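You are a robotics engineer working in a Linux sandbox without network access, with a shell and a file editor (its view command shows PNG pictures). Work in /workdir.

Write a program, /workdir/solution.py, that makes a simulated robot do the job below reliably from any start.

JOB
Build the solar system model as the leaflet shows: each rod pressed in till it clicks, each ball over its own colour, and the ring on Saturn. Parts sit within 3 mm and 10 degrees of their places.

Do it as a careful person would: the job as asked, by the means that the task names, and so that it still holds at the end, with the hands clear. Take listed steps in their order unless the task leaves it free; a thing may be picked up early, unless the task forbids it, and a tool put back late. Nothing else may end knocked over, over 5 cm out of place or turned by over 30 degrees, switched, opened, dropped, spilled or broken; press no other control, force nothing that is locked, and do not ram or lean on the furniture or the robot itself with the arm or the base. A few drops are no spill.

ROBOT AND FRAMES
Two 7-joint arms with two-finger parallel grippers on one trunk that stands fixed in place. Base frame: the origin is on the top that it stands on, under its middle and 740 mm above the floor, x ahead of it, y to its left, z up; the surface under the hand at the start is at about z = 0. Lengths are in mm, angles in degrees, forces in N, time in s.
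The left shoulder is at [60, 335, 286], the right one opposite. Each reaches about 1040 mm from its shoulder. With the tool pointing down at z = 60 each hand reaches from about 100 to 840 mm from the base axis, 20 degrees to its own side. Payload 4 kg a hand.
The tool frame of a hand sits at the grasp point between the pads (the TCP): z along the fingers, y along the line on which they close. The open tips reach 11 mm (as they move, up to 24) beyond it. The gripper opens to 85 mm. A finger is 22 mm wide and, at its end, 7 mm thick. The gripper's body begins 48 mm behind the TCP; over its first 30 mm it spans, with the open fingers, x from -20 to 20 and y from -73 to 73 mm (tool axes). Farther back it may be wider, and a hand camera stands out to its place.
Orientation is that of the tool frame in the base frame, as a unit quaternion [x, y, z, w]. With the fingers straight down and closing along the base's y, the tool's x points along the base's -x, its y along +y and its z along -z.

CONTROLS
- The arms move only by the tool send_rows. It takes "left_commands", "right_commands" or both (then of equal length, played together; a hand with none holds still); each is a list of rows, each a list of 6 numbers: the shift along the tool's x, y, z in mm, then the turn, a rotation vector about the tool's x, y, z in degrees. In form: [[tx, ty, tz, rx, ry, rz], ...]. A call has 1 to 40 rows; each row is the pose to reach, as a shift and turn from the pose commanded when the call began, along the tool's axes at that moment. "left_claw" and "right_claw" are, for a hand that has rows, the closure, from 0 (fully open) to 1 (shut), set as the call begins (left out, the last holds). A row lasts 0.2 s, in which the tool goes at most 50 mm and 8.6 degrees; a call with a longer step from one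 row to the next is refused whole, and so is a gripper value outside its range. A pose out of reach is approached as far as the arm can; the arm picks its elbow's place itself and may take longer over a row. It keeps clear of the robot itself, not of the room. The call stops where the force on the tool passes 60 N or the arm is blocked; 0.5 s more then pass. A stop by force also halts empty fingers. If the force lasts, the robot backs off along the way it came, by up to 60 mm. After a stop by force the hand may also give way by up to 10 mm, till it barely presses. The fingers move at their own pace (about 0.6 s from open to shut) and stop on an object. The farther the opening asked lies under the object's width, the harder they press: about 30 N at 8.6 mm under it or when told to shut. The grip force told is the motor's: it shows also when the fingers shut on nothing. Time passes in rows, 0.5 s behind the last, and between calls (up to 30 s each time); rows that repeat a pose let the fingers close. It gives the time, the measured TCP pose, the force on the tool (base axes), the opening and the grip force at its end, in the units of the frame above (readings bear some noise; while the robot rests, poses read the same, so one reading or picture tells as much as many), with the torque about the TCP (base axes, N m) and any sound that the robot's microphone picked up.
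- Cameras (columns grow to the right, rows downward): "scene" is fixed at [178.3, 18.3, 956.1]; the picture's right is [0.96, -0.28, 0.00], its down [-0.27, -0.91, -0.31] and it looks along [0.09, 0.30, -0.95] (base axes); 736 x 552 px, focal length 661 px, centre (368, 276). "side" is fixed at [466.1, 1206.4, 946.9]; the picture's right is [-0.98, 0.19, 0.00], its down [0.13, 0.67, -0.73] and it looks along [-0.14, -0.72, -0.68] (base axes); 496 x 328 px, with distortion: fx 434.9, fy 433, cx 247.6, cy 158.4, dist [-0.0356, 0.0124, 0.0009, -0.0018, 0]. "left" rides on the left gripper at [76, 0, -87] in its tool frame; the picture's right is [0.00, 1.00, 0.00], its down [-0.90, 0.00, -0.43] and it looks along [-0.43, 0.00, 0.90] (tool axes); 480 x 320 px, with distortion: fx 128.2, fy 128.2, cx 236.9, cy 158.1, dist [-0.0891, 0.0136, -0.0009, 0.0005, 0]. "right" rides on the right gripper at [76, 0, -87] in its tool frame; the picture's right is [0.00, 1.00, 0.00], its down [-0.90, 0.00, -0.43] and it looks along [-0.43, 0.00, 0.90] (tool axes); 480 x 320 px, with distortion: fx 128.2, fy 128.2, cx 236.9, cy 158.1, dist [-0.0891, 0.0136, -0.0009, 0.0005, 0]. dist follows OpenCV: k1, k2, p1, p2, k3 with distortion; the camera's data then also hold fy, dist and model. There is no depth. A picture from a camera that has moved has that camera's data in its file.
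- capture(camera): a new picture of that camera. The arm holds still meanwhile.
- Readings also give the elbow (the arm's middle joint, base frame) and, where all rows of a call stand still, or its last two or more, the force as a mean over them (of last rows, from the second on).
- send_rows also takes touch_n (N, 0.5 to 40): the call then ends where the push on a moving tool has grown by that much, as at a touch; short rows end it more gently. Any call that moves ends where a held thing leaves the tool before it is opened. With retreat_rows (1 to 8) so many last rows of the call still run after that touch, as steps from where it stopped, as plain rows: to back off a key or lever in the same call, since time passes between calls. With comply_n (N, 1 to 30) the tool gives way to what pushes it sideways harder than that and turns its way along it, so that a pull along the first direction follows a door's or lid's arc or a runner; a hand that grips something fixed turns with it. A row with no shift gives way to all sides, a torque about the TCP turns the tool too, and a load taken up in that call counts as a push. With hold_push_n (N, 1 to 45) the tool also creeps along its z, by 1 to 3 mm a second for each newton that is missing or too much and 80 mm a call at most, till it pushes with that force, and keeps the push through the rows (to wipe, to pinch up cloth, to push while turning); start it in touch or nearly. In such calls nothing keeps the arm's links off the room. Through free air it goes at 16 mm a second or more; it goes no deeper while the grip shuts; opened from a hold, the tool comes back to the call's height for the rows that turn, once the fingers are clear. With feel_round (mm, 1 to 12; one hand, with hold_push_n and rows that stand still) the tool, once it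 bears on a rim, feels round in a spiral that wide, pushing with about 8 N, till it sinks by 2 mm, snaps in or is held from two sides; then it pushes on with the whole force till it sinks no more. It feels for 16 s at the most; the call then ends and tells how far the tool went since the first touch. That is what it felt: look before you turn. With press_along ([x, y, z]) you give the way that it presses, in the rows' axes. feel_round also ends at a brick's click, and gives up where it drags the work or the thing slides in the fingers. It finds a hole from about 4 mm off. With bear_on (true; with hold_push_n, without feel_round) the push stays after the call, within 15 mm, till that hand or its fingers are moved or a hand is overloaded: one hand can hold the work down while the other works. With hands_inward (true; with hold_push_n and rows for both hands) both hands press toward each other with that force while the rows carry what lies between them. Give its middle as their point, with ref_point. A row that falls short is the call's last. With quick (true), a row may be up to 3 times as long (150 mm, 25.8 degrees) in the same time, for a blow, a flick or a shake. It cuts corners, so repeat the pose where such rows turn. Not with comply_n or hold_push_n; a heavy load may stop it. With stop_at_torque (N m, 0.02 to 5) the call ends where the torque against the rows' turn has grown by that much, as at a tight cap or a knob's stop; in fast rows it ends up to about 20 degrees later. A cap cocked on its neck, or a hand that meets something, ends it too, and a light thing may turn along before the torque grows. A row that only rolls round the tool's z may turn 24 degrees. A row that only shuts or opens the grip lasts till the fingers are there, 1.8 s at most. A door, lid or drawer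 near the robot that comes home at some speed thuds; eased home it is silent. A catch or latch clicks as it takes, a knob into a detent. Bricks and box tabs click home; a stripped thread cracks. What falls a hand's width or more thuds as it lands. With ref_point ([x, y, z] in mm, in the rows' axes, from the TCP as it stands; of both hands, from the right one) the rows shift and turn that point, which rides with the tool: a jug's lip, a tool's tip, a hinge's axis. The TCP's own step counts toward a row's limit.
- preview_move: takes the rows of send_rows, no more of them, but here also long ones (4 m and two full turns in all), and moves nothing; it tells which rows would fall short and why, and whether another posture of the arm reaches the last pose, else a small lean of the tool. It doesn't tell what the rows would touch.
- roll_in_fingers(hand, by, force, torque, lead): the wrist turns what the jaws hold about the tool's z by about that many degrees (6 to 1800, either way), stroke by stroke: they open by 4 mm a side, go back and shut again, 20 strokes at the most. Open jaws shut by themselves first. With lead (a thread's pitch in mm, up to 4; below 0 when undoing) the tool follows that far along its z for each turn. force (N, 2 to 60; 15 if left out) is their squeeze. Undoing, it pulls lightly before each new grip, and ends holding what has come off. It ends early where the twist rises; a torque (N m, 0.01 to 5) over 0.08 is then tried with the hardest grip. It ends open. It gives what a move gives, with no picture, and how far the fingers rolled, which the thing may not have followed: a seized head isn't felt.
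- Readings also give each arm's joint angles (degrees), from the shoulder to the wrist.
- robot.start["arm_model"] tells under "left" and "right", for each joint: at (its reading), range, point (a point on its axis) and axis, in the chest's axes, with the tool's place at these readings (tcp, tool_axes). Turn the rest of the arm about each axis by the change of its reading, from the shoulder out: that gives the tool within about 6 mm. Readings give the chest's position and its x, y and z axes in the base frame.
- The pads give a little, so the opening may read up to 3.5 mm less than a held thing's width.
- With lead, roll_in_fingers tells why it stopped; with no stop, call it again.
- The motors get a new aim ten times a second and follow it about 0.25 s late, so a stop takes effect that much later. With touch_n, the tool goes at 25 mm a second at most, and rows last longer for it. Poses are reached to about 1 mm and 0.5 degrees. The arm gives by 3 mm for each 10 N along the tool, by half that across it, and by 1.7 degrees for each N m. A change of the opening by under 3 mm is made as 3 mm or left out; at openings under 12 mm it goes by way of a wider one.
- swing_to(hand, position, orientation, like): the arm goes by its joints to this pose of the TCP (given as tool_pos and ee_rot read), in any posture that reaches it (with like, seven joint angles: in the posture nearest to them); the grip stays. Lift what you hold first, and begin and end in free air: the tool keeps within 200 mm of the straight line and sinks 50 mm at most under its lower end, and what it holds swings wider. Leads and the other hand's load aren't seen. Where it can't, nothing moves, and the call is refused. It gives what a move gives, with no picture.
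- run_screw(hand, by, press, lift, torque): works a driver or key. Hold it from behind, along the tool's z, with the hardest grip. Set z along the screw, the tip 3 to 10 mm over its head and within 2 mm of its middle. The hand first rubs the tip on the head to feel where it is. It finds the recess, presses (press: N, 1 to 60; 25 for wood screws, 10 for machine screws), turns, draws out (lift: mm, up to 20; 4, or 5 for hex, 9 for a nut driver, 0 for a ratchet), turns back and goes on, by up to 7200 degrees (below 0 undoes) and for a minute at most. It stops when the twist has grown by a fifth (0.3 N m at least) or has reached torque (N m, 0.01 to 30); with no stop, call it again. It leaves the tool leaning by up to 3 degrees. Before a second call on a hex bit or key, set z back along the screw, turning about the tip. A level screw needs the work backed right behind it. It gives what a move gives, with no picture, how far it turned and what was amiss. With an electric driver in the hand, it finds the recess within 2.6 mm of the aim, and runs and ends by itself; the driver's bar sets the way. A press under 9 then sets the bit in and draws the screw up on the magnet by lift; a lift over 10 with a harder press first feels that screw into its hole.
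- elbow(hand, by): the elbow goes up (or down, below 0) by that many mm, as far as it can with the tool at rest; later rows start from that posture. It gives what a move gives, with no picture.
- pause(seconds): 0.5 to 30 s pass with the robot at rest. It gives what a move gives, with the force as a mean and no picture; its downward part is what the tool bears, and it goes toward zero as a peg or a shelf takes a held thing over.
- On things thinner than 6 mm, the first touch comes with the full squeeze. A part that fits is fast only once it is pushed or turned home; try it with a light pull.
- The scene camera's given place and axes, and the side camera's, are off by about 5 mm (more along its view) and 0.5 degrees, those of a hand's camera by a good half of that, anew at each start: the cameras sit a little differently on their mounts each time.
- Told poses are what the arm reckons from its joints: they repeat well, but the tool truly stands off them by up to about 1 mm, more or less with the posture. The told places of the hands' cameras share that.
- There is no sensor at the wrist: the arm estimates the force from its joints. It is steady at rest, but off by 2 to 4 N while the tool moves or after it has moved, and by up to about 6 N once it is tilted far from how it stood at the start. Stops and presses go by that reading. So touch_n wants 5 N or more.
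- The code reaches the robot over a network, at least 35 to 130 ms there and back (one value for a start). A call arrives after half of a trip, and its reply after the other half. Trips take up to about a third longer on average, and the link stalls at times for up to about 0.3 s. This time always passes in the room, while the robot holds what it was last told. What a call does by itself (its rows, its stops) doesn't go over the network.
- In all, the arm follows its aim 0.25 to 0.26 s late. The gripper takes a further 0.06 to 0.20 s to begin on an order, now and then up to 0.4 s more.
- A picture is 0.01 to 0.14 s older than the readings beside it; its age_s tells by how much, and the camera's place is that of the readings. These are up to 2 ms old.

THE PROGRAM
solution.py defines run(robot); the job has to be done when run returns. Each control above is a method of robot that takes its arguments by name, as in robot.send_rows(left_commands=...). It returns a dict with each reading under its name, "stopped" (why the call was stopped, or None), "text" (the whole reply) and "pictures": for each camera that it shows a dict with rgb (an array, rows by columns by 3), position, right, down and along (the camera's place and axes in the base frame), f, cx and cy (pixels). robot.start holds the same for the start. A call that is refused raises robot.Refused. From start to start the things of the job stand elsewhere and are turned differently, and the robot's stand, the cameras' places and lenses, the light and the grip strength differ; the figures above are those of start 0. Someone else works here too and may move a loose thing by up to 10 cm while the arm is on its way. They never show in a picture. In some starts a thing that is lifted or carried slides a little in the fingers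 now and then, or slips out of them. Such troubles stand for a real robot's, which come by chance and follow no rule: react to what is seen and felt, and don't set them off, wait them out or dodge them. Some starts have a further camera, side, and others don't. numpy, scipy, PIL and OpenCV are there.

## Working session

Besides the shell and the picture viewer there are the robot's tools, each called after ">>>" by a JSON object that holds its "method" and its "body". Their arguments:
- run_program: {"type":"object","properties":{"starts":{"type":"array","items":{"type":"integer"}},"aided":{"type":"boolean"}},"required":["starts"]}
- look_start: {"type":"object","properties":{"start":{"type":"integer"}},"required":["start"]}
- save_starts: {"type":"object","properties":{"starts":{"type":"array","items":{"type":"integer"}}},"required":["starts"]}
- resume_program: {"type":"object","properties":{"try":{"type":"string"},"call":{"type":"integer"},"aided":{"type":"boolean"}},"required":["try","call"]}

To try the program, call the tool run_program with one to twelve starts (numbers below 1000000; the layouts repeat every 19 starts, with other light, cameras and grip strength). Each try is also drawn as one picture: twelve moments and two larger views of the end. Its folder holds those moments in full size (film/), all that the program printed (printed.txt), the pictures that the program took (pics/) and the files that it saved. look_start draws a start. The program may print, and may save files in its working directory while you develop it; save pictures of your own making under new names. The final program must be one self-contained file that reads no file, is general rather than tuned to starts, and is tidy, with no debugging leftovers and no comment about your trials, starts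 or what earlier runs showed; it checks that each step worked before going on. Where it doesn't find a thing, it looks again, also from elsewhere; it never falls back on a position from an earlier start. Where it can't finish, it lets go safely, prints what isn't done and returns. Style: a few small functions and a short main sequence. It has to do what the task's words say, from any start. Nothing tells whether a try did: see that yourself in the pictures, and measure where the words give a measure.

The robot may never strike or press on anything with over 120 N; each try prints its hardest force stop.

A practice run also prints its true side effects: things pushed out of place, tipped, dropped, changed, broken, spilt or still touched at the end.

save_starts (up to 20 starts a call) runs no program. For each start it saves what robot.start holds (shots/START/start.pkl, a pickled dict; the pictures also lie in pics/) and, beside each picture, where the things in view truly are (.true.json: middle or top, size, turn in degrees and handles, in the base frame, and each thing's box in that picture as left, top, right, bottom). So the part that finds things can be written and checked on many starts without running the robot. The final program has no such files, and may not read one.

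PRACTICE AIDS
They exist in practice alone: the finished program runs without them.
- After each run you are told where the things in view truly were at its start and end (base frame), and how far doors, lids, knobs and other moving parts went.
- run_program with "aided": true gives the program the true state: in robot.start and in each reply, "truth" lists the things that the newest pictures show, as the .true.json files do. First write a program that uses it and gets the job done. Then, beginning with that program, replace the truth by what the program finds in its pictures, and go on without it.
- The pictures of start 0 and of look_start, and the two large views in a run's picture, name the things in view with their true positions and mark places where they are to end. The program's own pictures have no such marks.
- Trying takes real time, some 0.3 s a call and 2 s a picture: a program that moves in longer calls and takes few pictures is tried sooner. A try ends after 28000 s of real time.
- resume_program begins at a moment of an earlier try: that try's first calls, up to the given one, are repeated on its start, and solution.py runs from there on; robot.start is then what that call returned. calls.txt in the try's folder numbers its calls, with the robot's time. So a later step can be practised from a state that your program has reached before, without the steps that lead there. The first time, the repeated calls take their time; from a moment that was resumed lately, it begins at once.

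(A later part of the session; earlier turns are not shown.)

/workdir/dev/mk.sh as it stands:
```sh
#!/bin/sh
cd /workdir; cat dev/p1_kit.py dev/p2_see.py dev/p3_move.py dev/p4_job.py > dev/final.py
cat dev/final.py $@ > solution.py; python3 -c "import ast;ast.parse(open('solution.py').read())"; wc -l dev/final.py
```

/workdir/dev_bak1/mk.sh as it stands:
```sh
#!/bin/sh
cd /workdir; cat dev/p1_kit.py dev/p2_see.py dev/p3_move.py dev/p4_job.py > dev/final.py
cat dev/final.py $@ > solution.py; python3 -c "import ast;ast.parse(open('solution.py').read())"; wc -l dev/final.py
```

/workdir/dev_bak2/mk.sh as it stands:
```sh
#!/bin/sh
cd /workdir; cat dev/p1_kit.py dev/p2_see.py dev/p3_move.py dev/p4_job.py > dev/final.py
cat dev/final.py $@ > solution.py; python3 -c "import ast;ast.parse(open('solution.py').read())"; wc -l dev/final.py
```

```bash
cd /workdir && cat dev/p2_see.py; cat dev/log.py
```

```text
# ---------------------------------------------------------------- seeing

WORK_AREA = np.array([[-150.0, -150.0], [750.0, 750.0]])
OPPONENT = np.array([[0.33, 0.34, 0.33], [1.0, -1.0, 0.0], [0.6, 0.6, -1.2]])


class View:
    """A picture with its camera. blind holds boxes (eight corners each) that hide what lies behind them."""
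    def __init__(self, picture, mount=np.zeros(6), blind=()):
        self.eye = np.array(picture["position"], float)
        self.axes = np.array([picture[k] for k in ("right", "down", "along")], float)
        self.focal = np.array([picture["f"], picture.get("fy", picture["f"])])
        self.centre = np.array([picture["cx"], picture["cy"]])
        self.lens = np.array(picture.get("dist", np.zeros(5)), float)
        moved = self.remounted(mount)
        self.eye, self.axes = moved.eye, moved.axes
        rgb = np.asarray(picture["rgb"], np.float32)[..., :3]
        self.bright = np.percentile(rgb.mean(-1), 85)
        self.image = cv2.resize(rgb, None, fx=2, fy=2, interpolation=cv2.INTER_CUBIC).clip(0, 255)
        for corners in blind:
            cv2.fillConvexPoly(self.image, cv2.convexHull(np.int32(2 * self.project(corners) + 1)), [np.nan] * 3)

    def hide(self, spheres):
        """Blanks out what these spheres (x, y, z, radius) cover."""
        for *centre, radius in spheres:
            u, v, w = np.int32(2 * self.project(centre + radius * np.r_[[0 * UP], self.axes[:2]]) + 1)
            cv2.circle(self.image, u.tolist(), int(min(np.linalg.norm([v - u, w - u], axis=1))), [np.nan] * 3, -1)

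    def remounted(self, mount):
        """The same picture from a camera that is shifted and turned by mount, in its own axes."""
        view = copy.copy(self)
        view.eye = self.eye + mount[:3] @ self.axes
        view.axes = Rotation.from_rotvec(mount[3:], degrees=True).as_matrix() @ self.axes
        return view

    def project(self, points):
        seen = (points - self.eye) @ self.axes.T
        depth = np.maximum(seen[..., 2], 0.3 * np.linalg.norm(seen, axis=-1))
        x, y = seen[..., 0] / depth, seen[..., 1] / depth
        k1, k2, p1, p2, k3 = self.lens
        r2 = x * x + y * y
        gain = 1 + r2 * (k1 + r2 * (k2 + r2 * k3)) + 2 * (p1 * y + p2 * x)
        return np.stack([x * gain + p2 * r2, y * gain + p1 * r2], -1) * self.focal + self.centre

    def colours(self, pixels):
        """Colours at these pixels; NaN where hidden or outside the picture."""
        count = pixels.size // 2
        where = np.resize(np.float32(2 * pixels + 0.5), (count // 1024 + 1, 1024, 2))
        seen = cv2.remap(self.image, where, None, cv2.INTER_LINEAR, borderValue=[np.nan] * 3)
        return seen.reshape(-1, 3)[:count].reshape(*pixels.shape[:-1], 3)

    def traced(self, points, normals):
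        pixels = self.project(points)
        return pixels, unit(self.project(points + 0.1 * normals) - pixels)

    def contrast(self, a, b):
        """How much two colours differ, relative to their brightness."""
        return np.linalg.norm((a - b) @ OPPONENT.T, axis=-1) / (0.5 * (a + b).mean(-1) + 0.3 * self.bright)

    def edges(self, points, normals, reach):
        """The strongest edge within reach pixels across each outline point: pixel, direction and weight."""
        pixels, across = self.traced(points, normals)
        steps = np.arange(-reach - 0.75, reach + 0.76, 0.25)
        profile = self.colours(pixels[:, None] + steps[:, None] * across[:, None])
        slope = np.linalg.norm((profile[:, 4:] - profile[:, :-4]) @ OPPONENT.T, axis=-1)
        visible = np.isfinite(slope).all(1)
        slope, steps, row = np.nan_to_num(slope), steps[2:-2], np.arange(len(pixels))
        peaks = (slope[:, 1:-1] >= slope[:, 2:]) & (slope[:, 1:-1] >= slope[:, :-2])
        best = 1 + (peaks * slope[:, 1:-1] / (1 + (steps[1:-1] / reach) ** 2)).argmax(1)
        before, peak, after = (slope[row, best + k] for k in (-1, 0, 1))
        shift = steps[best] + 0.125 * np.clip((after - before) / (2 * peak - before - after + 1e-6), -1, 1)
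        weight = np.clip((peak / self.bright - 0.01) / 0.04, 0, 1) * peaks.any(1)
        return pixels + shift[:, None] * across, across, np.where(visible, weight, np.nan)


def fit(model, start, spread, reaches=(3, 2, 1.5)):
    """Fits model(values) -> [(view, points, normals)] to the edges in the views.

    Gives the values and, for each outline point, how well an edge supports it (NaN where hidden)."""
    start, spread = np.array(start, float), np.r_[spread, 0.3]
    values = np.r_[start, 0]
    for reach in reaches:
        found = [view.edges(points, normals, reach) for view, points, normals in model(values[:-1])]
        pixels, across, weight = (np.concatenate(each) for each in zip(*found))

        def gaps(v):
            traced = np.concatenate([view.project(points) for view, points, _ in model(v[:-1])])
            return ((traced - pixels) * across).sum(1) + v[-1]

        def misfit(v):
            g = gaps(v)
            soft = np.sign(g) * np.sqrt(np.log1p((g / 0.4) ** 2))
            return np.r_[soft * np.nan_to_num(weight), (v - np.r_[start, 0]) / spread]

        values = least_squares(misfit, values, x_scale=spread, xtol=1e-4).x
    return values[:-1], weight * (np.abs(gaps(values)) < 0.7)


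def share(values):
    """The mean along the last axis, in which hidden samples count only where they are most."""
    return np.nansum(values, -1) / np.maximum(np.isfinite(values).sum(-1), 0.5 * values.shape[-1])


def likeness(view, part, centres):
    """For each centre, from 0 to 1, how much the view looks as if the part were there."""
    logs = np.log(view.colours(view.project(part.body(centres, view.eye))) + 15)
    tone = np.stack([logs[..., 0] - logs[..., 1], logs[..., 1] - logs[..., 2],
                     logs.mean(-1) - np.log(view.bright + 15)], -1)
    slack = np.r_[0.1 + 0.25 * np.abs(part.tone[:2]), 0.45]
    score = share(np.exp(-0.5 * (((tone - part.tone) / slack) ** 2).sum(-1)))
    worth = score > 0.15
    pixels, across = view.traced(*part.outline(centres[worth], view.eye))
    step = view.contrast(view.colours(pixels - 1.3 * across), view.colours(pixels + 1.3 * across))
    score[~worth] = 0
    score[worth] = np.sqrt(score[worth]) * share(np.tanh(step / 0.14) ** 2)
    return score


def grid(area, z, step):
    x, y = np.meshgrid(*(np.arange(low, high + step / 2, step) for low, high in np.transpose(area)))
    return np.stack([x, y, np.full_like(x, z)], -1)


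def around(point, reach):
    return np.array([point[:2] - reach, point[:2] + reach])


def best_pattern(maps, offsets, cells, yaws):
    """The pose (x, y, z, yaw) at which score maps over the grid cells, each read at its offset, add up most."""
    step, best = cells[0, 1, 0] - cells[0, 0, 0], (-np.inf, None)
    maps = [maximum_filter(m, 2).astype(np.float32) for m in maps]
    for yaw in yaws:
        shifts = placed(offsets, [0, 0, 0, yaw])[:, :2] / step
        total = sum(cv2.warpAffine(m, np.c_[np.eye(2), -0.5 - s], m.shape[::-1]) for m, s in zip(maps, shifts))
        if total.max() > best[0]:
            best = total.max(), np.r_[cells.reshape(-1, 3)[total.argmax()], yaw]
    return best[1], best[0] / len(maps)


def spot_disc(view, area=WORK_AREA, yaws=np.arange(0, 360, 2)):
    """Rough pose of the disc, from its pattern of bright rings on a dark ground."""
    cells = grid(area, DISC_TOP, 2)
    level = np.nan_to_num(np.log(view.colours(view.project(cells)).max(-1) + 15), nan=4.0).astype(np.float32)
    radius = 2 * np.hypot(*np.mgrid[-9:10, -9:10])
    hole, ring, ground = (cv2.filter2D(level, -1, np.float32(band / band.sum())) for band in
                          (radius < 3, (radius > 6.5) & (radius < 11), (radius > 13.5) & (radius < 18)))
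    ringness = np.clip(np.minimum(ring - hole, ring - ground), 0, 0.4)
    return best_pattern([ringness] * len(SOCKETS), list(SOCKETS.values()), cells, yaws)[0]


def fit_disc(view, rough, trusted=False):
    """The disc's exact pose as this view sees it, or None if its sockets and its rim are not there."""
    start, out = np.r_[rough[:2], DISC_TOP, rough[3], 0, 0], heading(np.arange(0, 360, 3))
    skyline = out[((placed(DISC_RADIUS * out, start) - view.eye) * placed(out, [0, 0, 0, start[3]])).sum(1) > 10]

    def model(pose):
        rim = placed(DISC_RADIUS * skyline, pose)
        sockets = joined(zip(*circle(placed(list(SOCKETS.values()), pose), SOCKET_RADIUS, view.eye, 32)))
        return [(view, *sockets), (view, rim, unit(np.cross(rim - view.eye, np.cross(UP, rim - pose[:3]))))]

    spread = [3, 3, 0.5, 1, 0.1, 0.1] if trusted else [10, 10, 10, 3, 0.6, 0.6]
    pose, support = fit(model, start, spread, (3, 2, 2, 1.5))
    sockets, rim = np.split(support, [32 * len(SOCKETS)])
    found, rimmed = (share(sockets.reshape(-1, 32)) > 0.55).sum(), np.nansum(rim) / max(np.isfinite(rim).sum(), 20)
    return pose if (found >= 4 and rimmed > 0.6) or (trusted and found and rimmed > 0.72) else None


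def calibrate(views, discs):
    """The camera's mount and the disc's pose on which several views agree; and how far one still disagrees."""
    sockets = list(SOCKETS.values())
    seen = [view.project(placed(sockets, disc)) for view, disc in zip(views, discs)]

    def misfit(v):
        true, play = placed(sockets, [v[6], v[7], DISC_TOP, v[8]]), v[9:].reshape(-1, 3)
        gaps = [view.remounted(v[:6]).project(true + p) - pixels for view, pixels, p in zip(views, seen, play)]
        return np.r_[np.ravel(gaps) / 0.1, v[:3] / 3, v[3:6] / 0.2, v[9:] / 0.5]

    best = least_squares(misfit, np.r_[np.zeros(6), discs[-1][[0, 1, 3]], np.zeros(3 * len(views))]).x
    return best[:6], np.insert(best[6:9], 2, DISC_TOP), np.abs(best[9:]).max()


def outside(cells, taken):
    """Which cells lie outside all the circles (x, y, radius) that are taken."""
    taken = np.reshape(taken, (-1, 3))
    return (np.linalg.norm(cells[..., None, :2] - taken[:, :2], axis=-1) > taken[:, 2]).all(-1)


def spot_holder(view, parts, places, floor, taken):
    """The pose of the rack or the tray, from most of its parts standing at their places; None if none shows."""
    cells = grid(WORK_AREA, floor, 2.5)
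    free = outside(cells, taken)
    maps = [likeness(view, part, cells + part.foot * UP) * free for part in parts]
    pose, score = best_pattern(maps, places, cells, np.arange(0, 360, 1.5))
    return pose if score > 0.33 else None


def spot_leaflet(view):
    """A pose on the leaflet's foot, x along it: the line beyond which the beige table turns into white paper."""
    poses = np.array([(*500 * heading(45) + away * heading(-45), yaw) for away in range(110, 260, 2) for yaw in range(28, 63)])
    foot = poses[:, None, :3] + np.linspace(-160, 140, 31)[:, None] * heading(poses[:, 3:])
    logs = [np.log(view.colours(view.project(foot + step * heading(poses[:, 3:] - 90))) + 15) for step in (-9, -3, 3, 7)]
    blue = np.array([each[..., 2] - each[..., 0] for each in logs])
    return poses[share(np.tanh((blue[2:].min(0) - blue[:2].max(0)) / 0.08)).argmax()]


def novelty(view, earlier, points):
    """For each point, from 0 to 1, how much it has changed since the earlier picture of the same camera."""
    pixels = view.project(points)
    return np.nan_to_num(np.tanh(view.contrast(view.colours(pixels), earlier.colours(pixels)) / 0.08) ** 2, nan=1)


def fit_part(views, part, spread):
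    """Moves the part's place, and a lying rod's axis, onto the edges; gives the share of its outline they support."""
    axis, sway = part.axis, 0.1 if part.lying else 1e-4

    def model(v):
        part.pos, part.axis = v[:3], unit(axis + v[3] * np.cross(UP, axis) + v[4] * UP)
        return [(view, *part.outline(part.pos, view.eye, 64)) for view in views]

    values, support = fit(model, np.r_[part.pos, 0, 0], np.r_[spread, sway, sway])
    model(values)
    return share(support)


def spot_hole(views, ball):
    """The direction from the ball's middle in which its hole shows as a dark spot, and how dark that is."""
    height = np.linspace(-0.85, 0.999, 2500)[:, None]
    ways = np.sqrt(1 - height ** 2) * heading(137.508 * np.arange(len(height))) + height * UP
    across, turn = unit(np.cross(ways, UP))[:, None], heading(np.arange(0, 360, 45))
    out = turn[:, :1] * across + turn[:, 1:2] * np.cross(ways[:, None], across)
    mouth, lip = (ball.pos + ball.foot * ways[:, None] + radius * out for radius in (2.3, BALL_FLAT + 1))
    total, weights = 0, 0.15
    for view in views:
        inner, outer = (np.log(view.colours(view.project(points)).max(-1) + 10) for points in (mouth, lip))
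        dark = np.sort(outer, 1)[:, 1:4].mean(1) - inner.mean(1)
        weight = np.clip(ways @ unit(view.eye - ball.pos) - 0.3, 0, 1) * np.isfinite(dark)
        total, weights = total + weight * np.nan_to_num(dark), weights + weight
    return ways[(total / weights).argmax()], (total / weights).max()


# ======================= development logging (not part of the final program)
import pickle, time, traceback, functools
np.set_printoptions(precision=1, suppress=True, linewidth=200)
DEV = dict(t=0, truth=None, n=0, views=[], bench=None, part=None, calls=0, score=0, stage=None)
_out = open('trace.txt', 'w')
def say(*a): print(f"[{DEV['calls']} {DEV['t']:.0f}]", *a, flush=True, file=_out)
_print = print
def print(*a, **k):
    _print(*a, **k)
    if 'file' not in k: say('PRINT', *a)
def true_of(part, near=None):
    T = DEV['truth'] or []
    key = 'planet ring' if part.name == 'ring' else {'white': 'short rod', 'grey': 'medium rod', 'black': 'long rod'}[part.name.split()[0]] if isinstance(part, Rod) else part.name
    c = [t for t in T if t['name'] == key]
    near = part.pos if near is None else near
    if not c or near is None: return None
    t = min(c, key=lambda t: np.linalg.norm(np.array(t['centre']) - near))
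    return (np.array(t['centre']) - near, t['tilt']) if np.linalg.norm(np.array(t['centre']) - near) < 40 or not isinstance(part, Rod) else None
def record(cam, h=None):
    b = DEV['bench']
    DEV['views'].append(dict(call=DEV['calls'], hand=cam, pos=h and h.pos, R=h and h.axes, opening=h and h.opening, mount=(h.mount if h else b.scene_mount).copy(), pic=DEV['pic'], truth=DEV['truth'],
        part=DEV['part'] and DEV['part'].name, stage=DEV.get('stage'), disc=b.disc, rack=b.rack, tray=b.tray, stand=b.stand, hold=h and h.load and (h.load.middle, h.load.tilt), parts={p.name: (p.pos, p.axis, p.done) for p in b.parts}, mounts={k: x.mount.copy() for k, x in b.hands.items()}, scene_mount=b.scene_mount.copy(), nests=[r.nest for r in b.rods], leaflet=b.leaflet))
class Spy:
    def __init__(s, robot): s.r = robot; s.start = robot.start; s.Refused = robot.Refused
    def __getattr__(s, name):
        def call(**kw):
            if DEV['calls'] >= DEV.get('cap', 1500): raise RuntimeError('call cap')
            r = getattr(s.r, name)(**kw); DEV['calls'] += 1
            DEV['t'] = r.get('t', DEV['t'])
            if name == 'elbow': say('   ELBOW', kw, r[kw['hand'] + '_joint angles'])
            if name == 'capture':
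                DEV['truth'] = r.get('truth'); DEV['pic'] = r['pictures'][kw['camera']]
                if kw['camera'] == 'scene': record('scene')
            extra = [l for l in r['text'].split('\n') if l and not l.startswith(('left_', 'right_', 'chest', 't:', 'left joints', 'right joints', 'truth', 'stops so far')) and 'force on the tool changed' not in l]
            if extra and name != 'capture': say('   !', ' | '.join(e[:160] for e in extra))
            return r
        return call
def wrap(owner, name, after, before=None):
    f = owner[name] if isinstance(owner, dict) else getattr(owner, name)
    def g(*a, **k):
        if before: before(*a, **k)
        r = f(*a, **k); after(r, *a, **k); return r
    owner.__setitem__(name, g) if isinstance(owner, dict) else setattr(owner, name, g)
G = globals()
nop = lambda *a, **k: None
wrap(Hand, 'look', lambda v, h: record(h.side, h))
wrap(Bench, '__init__', lambda r, b, *a: DEV.update(bench=b))
def stage(name): return lambda *a, **k: DEV.update(stage=name)
wrap(G, 'calibrate', lambda r, *a: say('calib', np.round(r[0], 2).tolist(), r[1], f'{r[2]:.2f}', len(a[0])))
wrap(G, 'spot', lambda r, b, v, p, *a, **k: (DEV.update(score=r), DEV['stage'] == 'search' and say(f'   search {r:.2f}', p.pos, p.axis.round(2).tolist(), true_of(p))))
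wrap(G, 'fit_part', lambda r, v, p, *a: say(f'   fit {len(v)}v score {DEV["score"]:.2f} sup {r:.2f}', p.pos, '' if p.upright else p.axis.round(2).tolist(), 'moved', p.pos - DEV['rough'], 'true', true_of(p)), lambda v, p, *a: DEV.update(rough=p.pos.copy()))
wrap(G, 'fit_disc', lambda r, v, rough, *a, **k: DEV.get('stage') in ('carry', 'install') and say('   disc', None if r is None else (r[:4] - rough[:4]).round(1)))
wrap(G, 'get_ready', lambda r, b: say('ready', b.scene_mount[:3], b.leaflet, {p.name[:3]: true_of(p) and true_of(p)[0][:2].round().tolist() for p in b.parts[8:]}))
wrap(G, 'install', nop, lambda b, p: (DEV.update(part=p, stage='install'), say('==', p.name)))
wrap(G, 'spot_hole', lambda r, v, p: say(f'   hole {len(v)}v dark {r[1]:.2f} tilt {np.degrees(np.arccos(-r[0][2])):.0f}', (-r[0]).round(2).tolist(), 'believed', p.axis.round(2).tolist(), 'true', true_of(p)))
wrap(G, 'plan_turn', lambda r, *a: say('   turn', r[0].side, r[1], r[2].round()))
wrap(G, 'put_down', lambda r, b, h: say('   put', h.pose, DEV['part'].pos, DEV['part'].axis.round(2).tolist()))
for _n in ('examine', 'measure', 'search', 'confirm', 'let_go', 'put_down'): wrap(G, _n, nop, stage(_n))
wrap(G, 'take', lambda r, b, h, *a: say('   took', h.side, h.pose, 'open', h.opening, 'hold', h.load.middle, f'{h.load.tilt:.1f}'), stage('take'))
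wrap(G, 'carry', lambda r, *a: say('   seat', r), stage('carry'))
def _push(r, h, shift, *a, **k):
    if DEV.get('stage') == 'lower' and 'touch_n' in k and (h.stopped or k.get('step') != 4):
        d = h.pos - DEV['seat'][:3]; DEV['hops'].append(f"({d[0]:.1f},{d[1]:.1f}){d[2]:.1f}{'' if h.stopped else 'n'}")
    if DEV.get('stage') == 'press': DEV['hops'].append(f"{h.pos[2] - DEV['seat'][2]:.1f}/{h.force[2]:.0f}")
wrap(Hand, 'push', _push)
wrap(G, 'lower_in', nop, lambda h, p, s, *a: DEV.update(stage='lower', hops=[], seat=s))
_li = lower_in
def lower_in(*a):
    try: return _li(*a)
    finally: say('   hops', *DEV['hops']); DEV['stage'] = 'after'
_ph = press_home
def press_home(b, h, rod):
    DEV.update(stage='press', hops=[], seat=b.goal(rod) + (rod.foot + tip(0)) * UP)
    try: return _ph(b, h, rod)
    finally: say('   press', h.pose[3:], *DEV['hops']); DEV['stage'] = 'after'
wrap(G, 'review', lambda r, b: say('review', [p.name for p in b.parts if not p.done]), lambda b: DEV.update(stage='review'))
wrap(G, 'likeness', lambda r, v, p, c: DEV['stage'] == 'review' and say('   like', p.name, f'{r.max():.2f}'))
wrap(Hand, 'route', lambda r, h, g, s: len(r) > 2 and say('   via', h.side, *r))
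_run = run
def run(robot):
    t0 = time.time()
    try: _run(Spy(robot))
    except Exception: print(traceback.format_exc())
    finally:
        pickle.dump(DEV['views'], open('log.pkl', 'wb')); print('end', f'{time.time() - t0:.0f} s real, cpu {time.process_time():.0f}')
```

```bash
cd /workdir && cp -r dev dev_bak4 && sh dev/mk.sh dev/log.py && nproc
```

```text
1325 dev/final.py
2
```

>>> {"method": "run_program", "body": {"starts": [13,14,17,18], "aided": false}}

```text
start 13: the program ran to its end; ended at 979 s after 575 calls; force stops 0; side effects: none; picture: runs/025_start13/film.png
truly, at the start (base frame, mm): orbit disc middle [325.0, 369.0, 12.0], turned -134.0 degrees; sun ball middle [217.0, 139.0, 39.0], turned -135.0 degrees; mercury ball middle [68.0, 163.0, 23.0], turned -147.0 degrees; venus ball middle [8.0, 149.0, 25.0], turned -115.0 degrees; earth ball middle [166.0, 88.0, 26.0], turned -135.0 degrees; mars ball middle [112.0, 244.0, 24.0], turned -162.0 degrees; jupiter ball middle [115.0, 37.0, 35.0], turned -135.0 degrees; saturn ball middle [55.0, 98.0, 30.0], turned -135.0 degrees; uranus ball middle [157.0, 199.0, 28.0], turned -135.0 degrees; neptune ball middle [46.0, 209.0, 28.0], turned -135.0 degrees; planet ring middle [562.0, 435.0, 17.0], turned 135.0 degrees; long rod middle [460.0, 467.0, 57.0], turned 135.0 degrees; medium rod middle [417.0, 509.0, 46.0], turned 135.0 degrees; medium rod middle [453.0, 544.0, 46.0], turned 135.0 degrees; medium rod middle [488.0, 580.0, 46.0], turned 135.0 degrees; short rod middle [375.0, 552.0, 35.0], turned 135.0 degrees
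truly, at the end (base frame, mm): orbit disc middle [325.0, 369.0, 12.0], turned -133.0 degrees; sun ball middle [325.0, 369.0, 118.0], turned 150.0 degrees; mercury ball middle [301.0, 422.0, 87.0], turned 117.0 degrees; venus ball middle [304.0, 308.0, 86.0], turned 139.0 degrees; earth ball middle [395.0, 384.0, 86.0], turned 75.0 degrees; mars ball middle [246.0, 358.0, 64.0], turned 175.0 degrees; jupiter ball middle [384.0, 305.0, 114.0], turned 105.0 degrees; saturn ball middle [363.0, 457.0, 108.0], turned 106.0 degrees; uranus ball middle [231.0, 414.0, 64.0], turned 150.0 degrees; neptune ball middle [242.0, 294.0, 64.0], turned 127.0 degrees; planet ring middle [363.0, 457.0, 108.0], turned 143.0 degrees; long rod middle [363.0, 457.0, 60.0], turned 143.0 degrees; medium rod middle [395.0, 384.0, 49.0], turned 142.0 degrees; medium rod middle [304.0, 307.0, 49.0], turned 26.0 degrees; medium rod middle [301.0, 422.0, 49.0], turned 75.0 degrees; long rod middle [384.0, 304.0, 60.0], turned 105.0 degrees
The model is built.
end 1168 s real, cpu 61

start 14: the program ran to its end; ended at 1823 s after 991 calls; force stops 0; side effects: none; picture: runs/025_start14/film.png
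truly, at the start (base frame, mm): orbit disc middle [365.0, 332.0, 12.0], turned -135.0 degrees; sun ball middle [217.0, 139.0, 39.0], turned -135.0 degrees; mercury ball middle [122.0, 152.0, 23.0], turned -119.0 degrees; venus ball middle [25.0, 147.0, 25.0], turned -146.0 degrees; earth ball middle [166.0, 88.0, 26.0], turned -135.0 degrees; mars ball middle [97.0, 228.0, 24.0], turned -147.0 degrees; jupiter ball middle [115.0, 37.0, 35.0], turned -135.0 degrees; saturn ball middle [55.0, 98.0, 30.0], turned -135.0 degrees; uranus ball middle [157.0, 199.0, 28.0], turned -135.0 degrees; neptune ball middle [46.0, 209.0, 28.0], turned -135.0 degrees; planet ring middle [562.0, 435.0, 17.0], turned 135.0 degrees; long rod middle [460.0, 467.0, 57.0], turned 135.0 degrees; medium rod middle [417.0, 509.0, 46.0], turned 135.0 degrees; medium rod middle [453.0, 544.0, 46.0], turned 135.0 degrees; medium rod middle [488.0, 580.0, 46.0], turned 135.0 degrees; short rod middle [375.0, 552.0, 35.0], turned 135.0 degrees
truly, at the end (base frame, mm): orbit disc middle [365.0, 332.0, 12.0], turned -135.0 degrees; sun ball middle [365.0, 333.0, 118.0], turned 150.0 degrees; mercury ball middle [342.0, 386.0, 87.0], turned 150.0 degrees; venus ball middle [343.0, 272.0, 86.0], turned 139.0 degrees; earth ball middle [436.0, 345.0, 86.0], turned 75.0 degrees; mars ball middle [286.0, 322.0, 64.0], turned 50.0 degrees; jupiter ball middle [423.0, 266.0, 114.0], turned 105.0 degrees; saturn ball middle [406.0, 420.0, 108.0], turned 75.0 degrees; uranus ball middle [273.0, 380.0, 64.0], turned 142.0 degrees; neptune ball middle [281.0, 258.0, 64.0], turned -112.0 degrees; planet ring middle [407.0, 419.0, 108.0], turned 142.0 degrees; long rod middle [406.0, 419.0, 60.0], turned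 135.0 degrees; medium rod middle [436.0, 345.0, 49.0], turned 135.0 degrees; medium rod middle [343.0, 271.0, 49.0], turned 113.0 degrees; medium rod middle [343.0, 386.0, 49.0], turned 173.0 degrees; short rod middle [281.0, 259.0, 38.0], turned 113.0 degrees
mars ball: it is not where it was thought to be
mars ball: it does not go in
mars ball: the left hand did not get there (it found no way there; nothing moved)
mars ball: the left hand did not get there (it found no way there; nothing moved)
mars ball: it does not go in
The model is built.
end 2127 s real, cpu 90

start 17: the program ran to its end; ended at 1969 s after 1048 calls; force stops 0; side effects: none; picture: runs/025_start17/film.png
truly, at the start (base frame, mm): orbit disc middle [346.0, 364.0, 12.0], turned -137.0 degrees; sun ball middle [217.0, 139.0, 39.0], turned -135.0 degrees; mercury ball middle [85.0, 169.0, 23.0], turned -135.0 degrees; venus ball middle [19.0, 164.0, 25.0], turned -132.0 degrees; earth ball middle [166.0, 88.0, 26.0], turned -135.0 degrees; mars ball middle [93.0, 245.0, 24.0], turned -130.0 degrees; jupiter ball middle [115.0, 37.0, 35.0], turned -135.0 degrees; saturn ball middle [55.0, 98.0, 30.0], turned -135.0 degrees; uranus ball middle [157.0, 199.0, 28.0], turned -135.0 degrees; neptune ball middle [46.0, 209.0, 28.0], turned -135.0 degrees; planet ring middle [562.0, 435.0, 17.0], turned 135.0 degrees; long rod middle [460.0, 467.0, 57.0], turned 135.0 degrees; medium rod middle [417.0, 509.0, 46.0], turned 135.0 degrees; medium rod middle [453.0, 544.0, 46.0], turned 135.0 degrees; medium rod middle [488.0, 580.0, 46.0], turned 135.0 degrees; short rod middle [375.0, 552.0, 35.0], turned 135.0 degrees
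truly, at the end (base frame, mm): orbit disc middle [345.0, 364.0, 12.0], turned -137.0 degrees; sun ball middle [345.0, 364.0, 118.0], turned 143.0 degrees; mercury ball middle [325.0, 417.0, 87.0], turned 164.0 degrees; venus ball middle [321.0, 304.0, 86.0], turned 115.0 degrees; earth ball middle [417.0, 373.0, 86.0], turned 68.0 degrees; mars ball middle [266.0, 357.0, 64.0], turned -153.0 degrees; jupiter ball middle [400.0, 295.0, 114.0], turned 104.0 degrees; saturn ball middle [389.0, 449.0, 108.0], turned 78.0 degrees; uranus ball middle [255.0, 415.0, 64.0], turned 143.0 degrees; neptune ball middle [258.0, 293.0, 64.0], turned 113.0 degrees; planet ring middle [389.0, 449.0, 108.0], turned 149.0 degrees; long rod middle [389.0, 449.0, 60.0], turned 142.0 degrees; medium rod middle [417.0, 374.0, 49.0], turned 143.0 degrees; medium rod middle [321.0, 303.0, 49.0], turned -52.0 degrees; medium rod middle [325.0, 418.0, 49.0], turned 3.0 degrees; short rod middle [258.0, 293.0, 38.0], turned -29.0 degrees
grey rod of mercury: it slipped out of the fingers
grey rod of mercury: it did not click, so it is tried the other way up
grey rod of mercury: it slipped out of the fingers
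grey rod of mercury: it did not click, so it is tried the other way up
The model is built.
end 2266 s real, cpu 106

start 18: the program ran to its end; ended at 1127 s after 629 calls; force stops 0; side effects: none; picture: runs/025_start18/film.png
truly, at the start (base frame, mm): orbit disc middle [340.0, 334.0, 12.0], turned -121.0 degrees; sun ball middle [217.0, 139.0, 39.0], turned -135.0 degrees; mercury ball middle [119.0, 116.0, 23.0], turned -161.0 degrees; venus ball middle [5.0, 180.0, 25.0], turned -127.0 degrees; earth ball middle [166.0, 88.0, 26.0], turned -135.0 degrees; mars ball middle [96.0, 240.0, 24.0], turned -124.0 degrees; jupiter ball middle [115.0, 37.0, 35.0], turned -135.0 degrees; saturn ball middle [55.0, 98.0, 30.0], turned -135.0 degrees; uranus ball middle [157.0, 199.0, 28.0], turned -135.0 degrees; neptune ball middle [46.0, 209.0, 28.0], turned -135.0 degrees; planet ring middle [560.0, 435.0, 17.0], turned 120.0 degrees; long rod middle [460.0, 467.0, 57.0], turned 135.0 degrees; medium rod middle [417.0, 509.0, 46.0], turned 135.0 degrees; medium rod middle [453.0, 544.0, 46.0], turned 135.0 degrees; medium rod middle [488.0, 580.0, 46.0], turned 135.0 degrees; short rod middle [375.0, 552.0, 35.0], turned 135.0 degrees
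truly, at the end (base frame, mm): orbit disc middle [340.0, 334.0, 12.0], turned -121.0 degrees; sun ball middle [341.0, 334.0, 118.0], turned 99.0 degrees; mercury ball middle [305.0, 380.0, 87.0], turned 134.0 degrees; venus ball middle [334.0, 269.0, 86.0], turned 0.0 degrees; earth ball middle [406.0, 364.0, 86.0], turned -89.0 degrees; mars ball middle [266.0, 305.0, 64.0], turned -132.0 degrees; jupiter ball middle [413.0, 284.0, 114.0], turned 105.0 degrees; saturn ball middle [358.0, 428.0, 108.0], turned 105.0 degrees; uranus ball middle [239.0, 357.0, 64.0], turned 165.0 degrees; neptune ball middle [277.0, 242.0, 64.0], turned 23.0 degrees; planet ring middle [358.0, 429.0, 108.0], turned 135.0 degrees; long rod middle [358.0, 428.0, 60.0], turned 135.0 degrees; medium rod middle [406.0, 363.0, 49.0], turned 142.0 degrees; medium rod middle [334.0, 269.0, 49.0], turned 120.0 degrees; medium rod middle [305.0, 380.0, 49.0], turned 150.0 degrees; short rod middle [276.0, 242.0, 38.0], turned 113.0 degrees
neptune ball: the right hand did not get there (it found no way there; nothing moved)
The model is built.
end 1306 s real, cpu 70
```

```bash
cd /workdir && awk '/== mars ball/{f=1} /== earth ball/{f=0} f' runs/025_start14/trace.txt | cut -c1-260
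```

```text
[367 622] == mars ball
[380 641]    fit 3v score 0.30 sup 0.34 [ 97.2 228.1  23.5]  moved [-0.1 -0.4 -0. ] true None
[380 641] PRINT mars ball: it is not where it was thought to be
[383 651] == mars ball
[384 651]    disc [-0.   0.7 -0.8  0.2]
[385 651]    search 0.92 [168.  165.   23.5] [0.0, 0.0, 1.0] None
[403 687]    fit 5v score 0.66 sup 0.98 [166.9 165.8  25.1]  moved [0.9 0.3 1.6] true None
[403 687]    hole 5v dark 0.02 tilt 93 [-0.43, -0.9, -0.05] believed [0.0, 0.0, 1.0] true None
[415 708]    fit 3v score 0.89 sup 0.99 [167.1 165.9  25.5]  moved [-0.3 -0.4  2. ] true None
[421 719]    took right [168.2 165.2  68.7 150.   10. ] open 25.5 hold [-1.1  0.  13.5] 10.0
[421 719]    via right [168.2 165.2 128.7 150.   10. ] [275.2 157.7 130.   75.   10. ] [285.5 320.8 162.   75.   10. ]
[426 730]    fit 1v score 0.89 sup 0.97 [285.8 322.2 118. ]  moved [-0.1 -0.1 -0.2] true None
[426 730]    disc [0.2 0.3 0.1 0. ]
[426 730]    seat [285.9 321.1  77.9  75.   10. ]
[469 787]    hops (0.2,0.5)16.1 (-1.0,-1.4)16.3 (1.6,-1.1)16.1 (-2.6,1.5)16.0 (2.2,2.3)16.1 (-0.3,3.0)16.0 (0.9,-3.3)15.9 (-3.5,-0.7)15.8 (4.3,0.6)15.8 (-1.6,-2.8)16.0 (4.4,-1.5)15.6 (0.1,1.6)16.2 (-2.4,5.1)15.6 (2.2,6.7)7.3 (2.7,7.6)7.2n
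[469 787] PRINT mars ball: it does not go in
[477 804]    put [293.5  96.2  70.5  30.  -38. ] [285.4  91.8  15.5] [0.64, 0.37, 0.67]
[479 809] == mars ball
[499 856]    fit 5v score 0.86 sup 1.00 [304.7 110.5  12.9] [0.64, 0.37, 0.67] moved [ 0.3 -0.3 -0.1] true None
[499 856]    hole 5v dark 0.74 tilt 156 [-0.06, -0.4, -0.91] believed [0.64, 0.37, 0.67] true None
[499 856]    turn left [301.7  99.1  27.1 255.  -38. ] 52.0
[503 872] PRINT mars ball: the left hand did not get there (it found no way there; nothing moved)
[506 879] == mars ball
[526 925]    fit 5v score 0.87 sup 0.98 [304.6 110.6  13. ] [-0.06, -0.4, -0.91] moved [-0.7 -0.4 -0. ] true None
[526 925]    hole 5v dark 0.69 tilt 156 [-0.06, -0.4, -0.91] believed [-0.06, -0.4, -0.91] true None
[526 925]    turn left [305.5 103.5  28.7 277.5 -20. ] 52.0
[529 940] PRINT mars ball: the left hand did not get there (it found no way there; nothing moved)
[530 943] == mars ball
[550 988]    fit 5v score 0.87 sup 0.97 [304.5 110.6  13. ] [-0.06, -0.4, -0.91] moved [-0.5 -0.4  0. ] true None
[550 988]    hole 5v dark 0.69 tilt 156 [-0.06, -0.4, -0.91] believed [-0.06, -0.4, -0.91] true None
[550 988]    turn left [296.  109.5  28.4 187.5 -26. ] 52.0
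[558 1010]    fit 2v score 0.86 sup 1.00 [304.1 110.   13.3] [-0.06, -0.4, -0.91] moved [-1.   0.4  0.3] true None
[558 1010]    turn left [295.5 108.8  28.6 187.5 -26. ] 52.0
[564 1021]    took left [295.5 108.8  58.6 187.5 -26. ] open 25.5 hold [-1.4 -0.  17.6] 147.3
[571 1040]    put [527.7 549.2  93.8 285.   52. ] [530.9 537.1  36.8] [0.61, -0.78, -0.09]
[589 1086]    fit 5v score 0.82 sup 0.94 [530.9 536.3  35.9] [0.61, -0.78, -0.09] moved [-0.5  0.2 -1.1] true None
[589 1086]    hole 5v dark 0.16 tilt 101 [0.51, -0.84, -0.19] believed [0.61, -0.78, -0.09] true None
[598 1104]    fit 3v score 0.88 sup 0.98 [531.2 536.3  36. ]  moved [-0.2 -0.5  0.5] true None
[604 1114]    took left [529.7 533.7  81.4  60.   18. ] open 25.5 hold [-1.5 -0.  15.5] 18.1
[607 1120]    fit 1v score 0.88 sup 0.94 [286.3 322.3 118.2]  moved [ 0.3  0.6 -0.2] true None
[607 1120]    disc [-0.1 -0.6  0.4 -0. ]
[607 1120]    seat [285.7 317.8  79.7  90.   18.1]
[649 1167]    hops (0.1,-0.1)15.3 (-1.4,1.6)15.2 (2.1,2.0)15.4 (-1.7,-1.3)15.2 (2.3,-1.8)15.1 (0.1,-3.1)15.0 (0.6,0.0)15.1 (-0.0,4.0)15.1 (-3.9,0.9)15.0 (4.3,-0.1)14.9 (-2.5,-3.0)15.0 (-2.8,4.3)14.9 (2.6,-4.3)14.8 (-4.6,-1.2)15.0
[649 1167] PRINT mars ball: it does not go in
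[656 1188]    put [462.4 549.3  95.1  30.  -38. ] [453.1 544.4  38.8] [0.72, 0.42, 0.56]
[658 1192] == mars ball
[676 1232]    fit 5v score 0.82 sup 0.97 [452.9 544.1  35.8] [0.72, 0.42, 0.56] moved [-0.6 -0.8 -1.2] true None
[676 1232]    hole 5v dark 0.16 tilt 67 [0.8, 0.46, 0.39] believed [0.72, 0.42, 0.56] true None
[676 1232]    turn left [458.9 547.5  52.7  30.  -20. ] 35.0
[684 1246]    fit 3v score 0.79 sup 0.94 [453.2 544.   35.8] [0.71, 0.41, 0.57] moved [-0.2 -0.5 -1.2] true None
[684 1246]    turn left [459.2 547.5  52.7  30.  -20. ] 35.0
[690 1256]    took left [459.2 547.5  82.7  30.  -20. ] open 25.5 hold [-0.6  0.  18.6] 35.2
[697 1276]    put [536.1 527.8  96.3 120.   35.2] [531.  536.8  35.8] [0.0, 0.0, 1.0]
[715 1308]    fit 5v score 0.82 sup 0.94 [530.9 536.8  36. ]  moved [-0.6 -0.5  0.4] true None
[715 1308]    hole 5v dark 0.52 tilt 103 [0.96, 0.15, -0.23] believed [0.0, 0.0, 1.0] true None
[715 1308]    turn left [540.2 538.   52.8   7.5 -26. ] 52.0
[723 1322]    fit 3v score 0.81 sup 0.95 [531.3 536.6  36. ] [0.96, 0.15, -0.23] moved [-0.2  0.8 -1. ] true None
[723 1322]    turn left [542.2 538.   52.2   7.5 -32. ] 52.0
[729 1334]    took left [542.2 538.   82.2   7.5 -32. ] open 25.1 hold [-0.7 -0.  20.2] 71.1
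[736 1356]    put [527.  551.6  94.  285.   52. ] [531.3 536.4  36. ] [0.11, -0.31, 0.94]
[754 1401]    fit 5v score 0.81 sup 0.97 [530.7 536.4  36.2] [0.11, -0.31, 0.94] moved [-1.  -0.4 -0.8] true None
[754 1401]    hole 5v dark 0.17 tilt 62 [-0.52, -0.72, 0.46] believed [0.11, -0.31, 0.94] true None
[763 1420]    fit 3v score 0.87 sup 0.99 [530.9 536.4  37. ]  moved [-0.3 -0.5  1.4] true None
[770 1435]    took left [532.2 537.   80.7  22.5 -10. ] open 25.5 hold [ 1.4  0.  13.8] -10.0
[773 1439]    fit 1v score 0.87 sup 0.86 [285.4 322.5 117.4]  moved [-0.4  0.3 -0.7] true None
[773 1439]    disc [0.  0.3 0.  0.1]
[773 1439]    seat [287.1 320.9  78.2 315.  -10. ]
[808 1485]    hops (-0.8,-1.1)7.9 (-0.6,-1.2)7.9 (0.9,1.2)16.4 (-1.8,-0.2)12.7 (2.7,-1.5)16.0 (-0.9,1.9)16.3 (1.3,-4.0)14.8 (4.5,0.8)16.3 (-2.1,-2.7)7.2 (-1.9,-2.8)7.2 (1.5,3.4)16.4 (-3.5,1.4)16.1 (-3.0,-2.1)7.1 (-2.8,-2.0)7.1
[811 1488]    fit 1v score 0.87 sup 0.98 [285.9 321.9  64.6]  moved [-0.2 -0.1  0.2] true None
```

View /workdir/runs/025_start14/film.png

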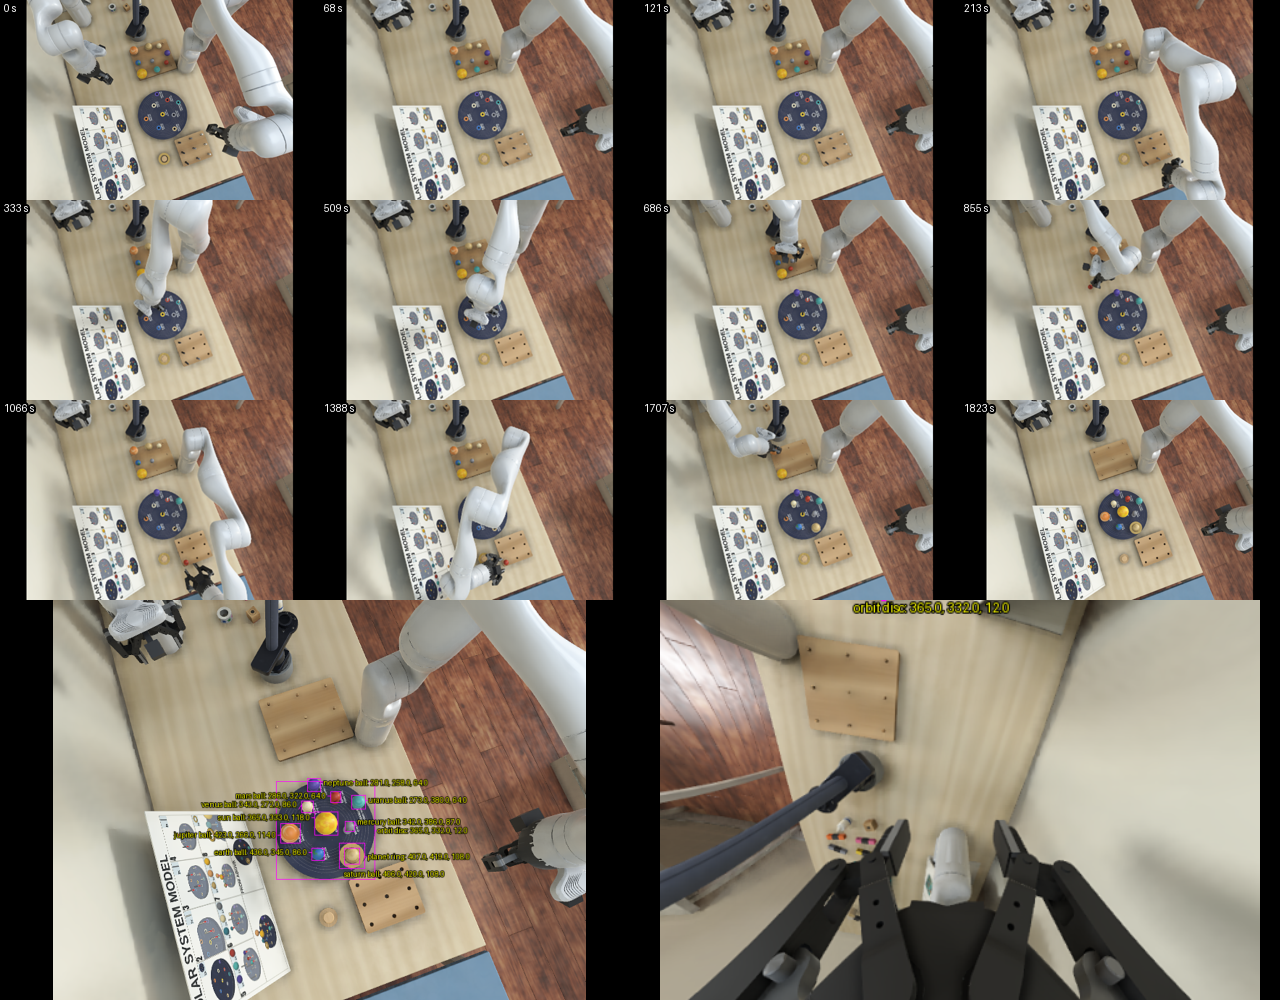

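```bash
cd /workdir && cat dev/lib.py; awk '/== neptune ball/{f=1} /== earth ball/{f=0} f' runs/025_start14/trace.txt | head -24 | cut -c1-200; ls runs/025_start14 runs/025_start14/film | head -40
```

```text
import sys,pickle,json,glob,time,os
exec(''.join(open(f'/workdir/dev/{f}.py').read() for f in ('p1_kit','p2_see','p3_move','p4_job')))
np.set_printoptions(precision=1,suppress=True,linewidth=200)
def log(run): return pickle.load(open(glob.glob(f'/workdir/runs/{run:03d}_*/log.pkl')[0],'rb'))
def mk(l,blind=True):
    return View(l['pic'],l['mount'],l['pos']+corners(hand_boxes(l['opening'])[:5])@l['R'].T if blind else ())
def truth(l,name): return [t for t in l['truth'] or [] if t['name']==name]
def crop(l,centre,half=30,scale=7,pts=(),text=''):
    v=mk(l,False); c=np.int32(v.project(np.array(centre,float))); im=np.array(l['pic']['rgb'])[...,:3]
    im=cv2.copyMakeBorder(im,300,300,300,300,cv2.BORDER_CONSTANT); x,y=np.clip(c,-200,600)+300
    im=cv2.resize(im[y-half:y+half,x-half:x+half],None,fx=scale,fy=scale,interpolation=cv2.INTER_CUBIC)
    for P,col in zip(pts,[(255,0,0),(0,255,0),(0,128,255)]):
        for u in (v.project(P)-c+half+.5)*scale: cv2.circle(im,tuple(np.int32(u).tolist()),1,col,-1)
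    cv2.putText(im,text or str(l['call']),(3,14),0,.5,(255,0,255),1)
    return im
def sheet(ims,cols,path='/workdir/tmp/m1.png'):
    ims=list(ims); ims+=[np.zeros_like(ims[0])]*(-len(ims)%cols)
    cv2.imwrite(path,np.vstack([np.hstack(ims[i:i+cols]) for i in range(0,len(ims),cols)])[...,::-1])
def L(r): return pickle.load(open(f'/workdir/runs/{r}/log.pkl','rb'))
class R0: start=pickle.load(open('/workdir/shots/0/start.pkl','rb'))
def bench_at(l):
    b=Bench(R0); b.disc,b.rack,b.tray,b.stand=l['disc'],l['rack'],l['tray'],l['stand']
    b.leaflet=l.get('leaflet')
    for p in b.parts: p.pos,p.axis,p.done=l['parts'][p.name]
    return b,next((p for p in b.parts if p.name==l['part']),None)
def mk(l,blind=True):
    return View(l['pic'],l['mount'],l['pos']+corners(hand_boxes(l['opening'])[:5])@l['R'].T if blind and l['hand']!='scene' else ())
[314 529] == neptune ball
[325 549]    fit 3v score 0.91 sup 1.00 [ 46.  209.   27.8]  moved [-0.4 -0.1  0.5] true None
[330 559]    took right [ 48.9 207.3  68.7 150.   35. ] open 31.9 hold [-3.3 -0.  10.6] 35.1
[330 559]    via right [ 48.9 207.3  68.7 150.   35. ] [138.4 134.5 130.  150.   35. ] [284.  258.  132.9 172.5  35.1]
[333 566]    fit 1v score 0.91 sup 0.88 [280.9 259.8 121.8]  moved [ 0.3  1.4 -0.5] true None
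[333 566]    disc [ 0.2  0.8  0.  -0. ]
[333 566]    seat [283.9 257.4  74.3 172.5  35.1]
[335 573]    hops (0.1,0.6)0.1
[338 576]    fit 1v score 0.91 sup 0.95 [281.6 258.4  64.6]  moved [ 0.8 -0.8  0.9] true None
[338 576] == uranus ball
[351 591]    fit 3v score 0.94 sup 0.99 [156.8 199.9  28.1]  moved [-0.6  0.   0.2] true None
[358 602]    took right [159.4 198.9  68.9 157.5  30. ] open 33.4 hold [-2.8 -0.  11. ] 30.0
[362 612]    fit 1v score 0.94 sup 0.75 [273.3 379.3 122.2]  moved [ 0.3 -0.7  0.3] true None
[362 612]    disc [-0.3 -1.1 -0.  -0.1]
[362 612]    seat [271.8 376.8  75.   75.   30. ]
[364 619]    hops (0.1,0.6)-0.2
[367 622]    fit 1v score 0.94 sup 0.97 [272.6 379.9  64.5]  moved [-0.3  0.8  0.5] true None
[367 622] == mars ball
[380 641]    fit 3v score 0.30 sup 0.34 [ 97.2 228.1  23.5]  moved [-0.1 -0.4 -0. ] true None
[380 641] PRINT mars ball: it is not where it was thought to be
[383 651] == mars ball
[384 651]    disc [-0.   0.7 -0.8  0.2]
[385 651]    search 0.92 [168.  165.   23.5] [0.0, 0.0, 1.0] None
[403 687]    fit 5v score 0.66 sup 0.98 [166.9 165.8  25.1]  moved [0.9 0.3 1.6] true None
runs/025_start14:
calls.txt
film
film.png
log.pkl
pics
printed.txt
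solution.py
trace.txt

runs/025_start14/film:
00_0s.png
01_68s.png
02_121s.png
03_213s.png
04_333s.png
05_509s.png
06_686s.png
07_855s.png
08_1066s.png
09_1388s.png
10_1707s.png
11_1823s.png
```

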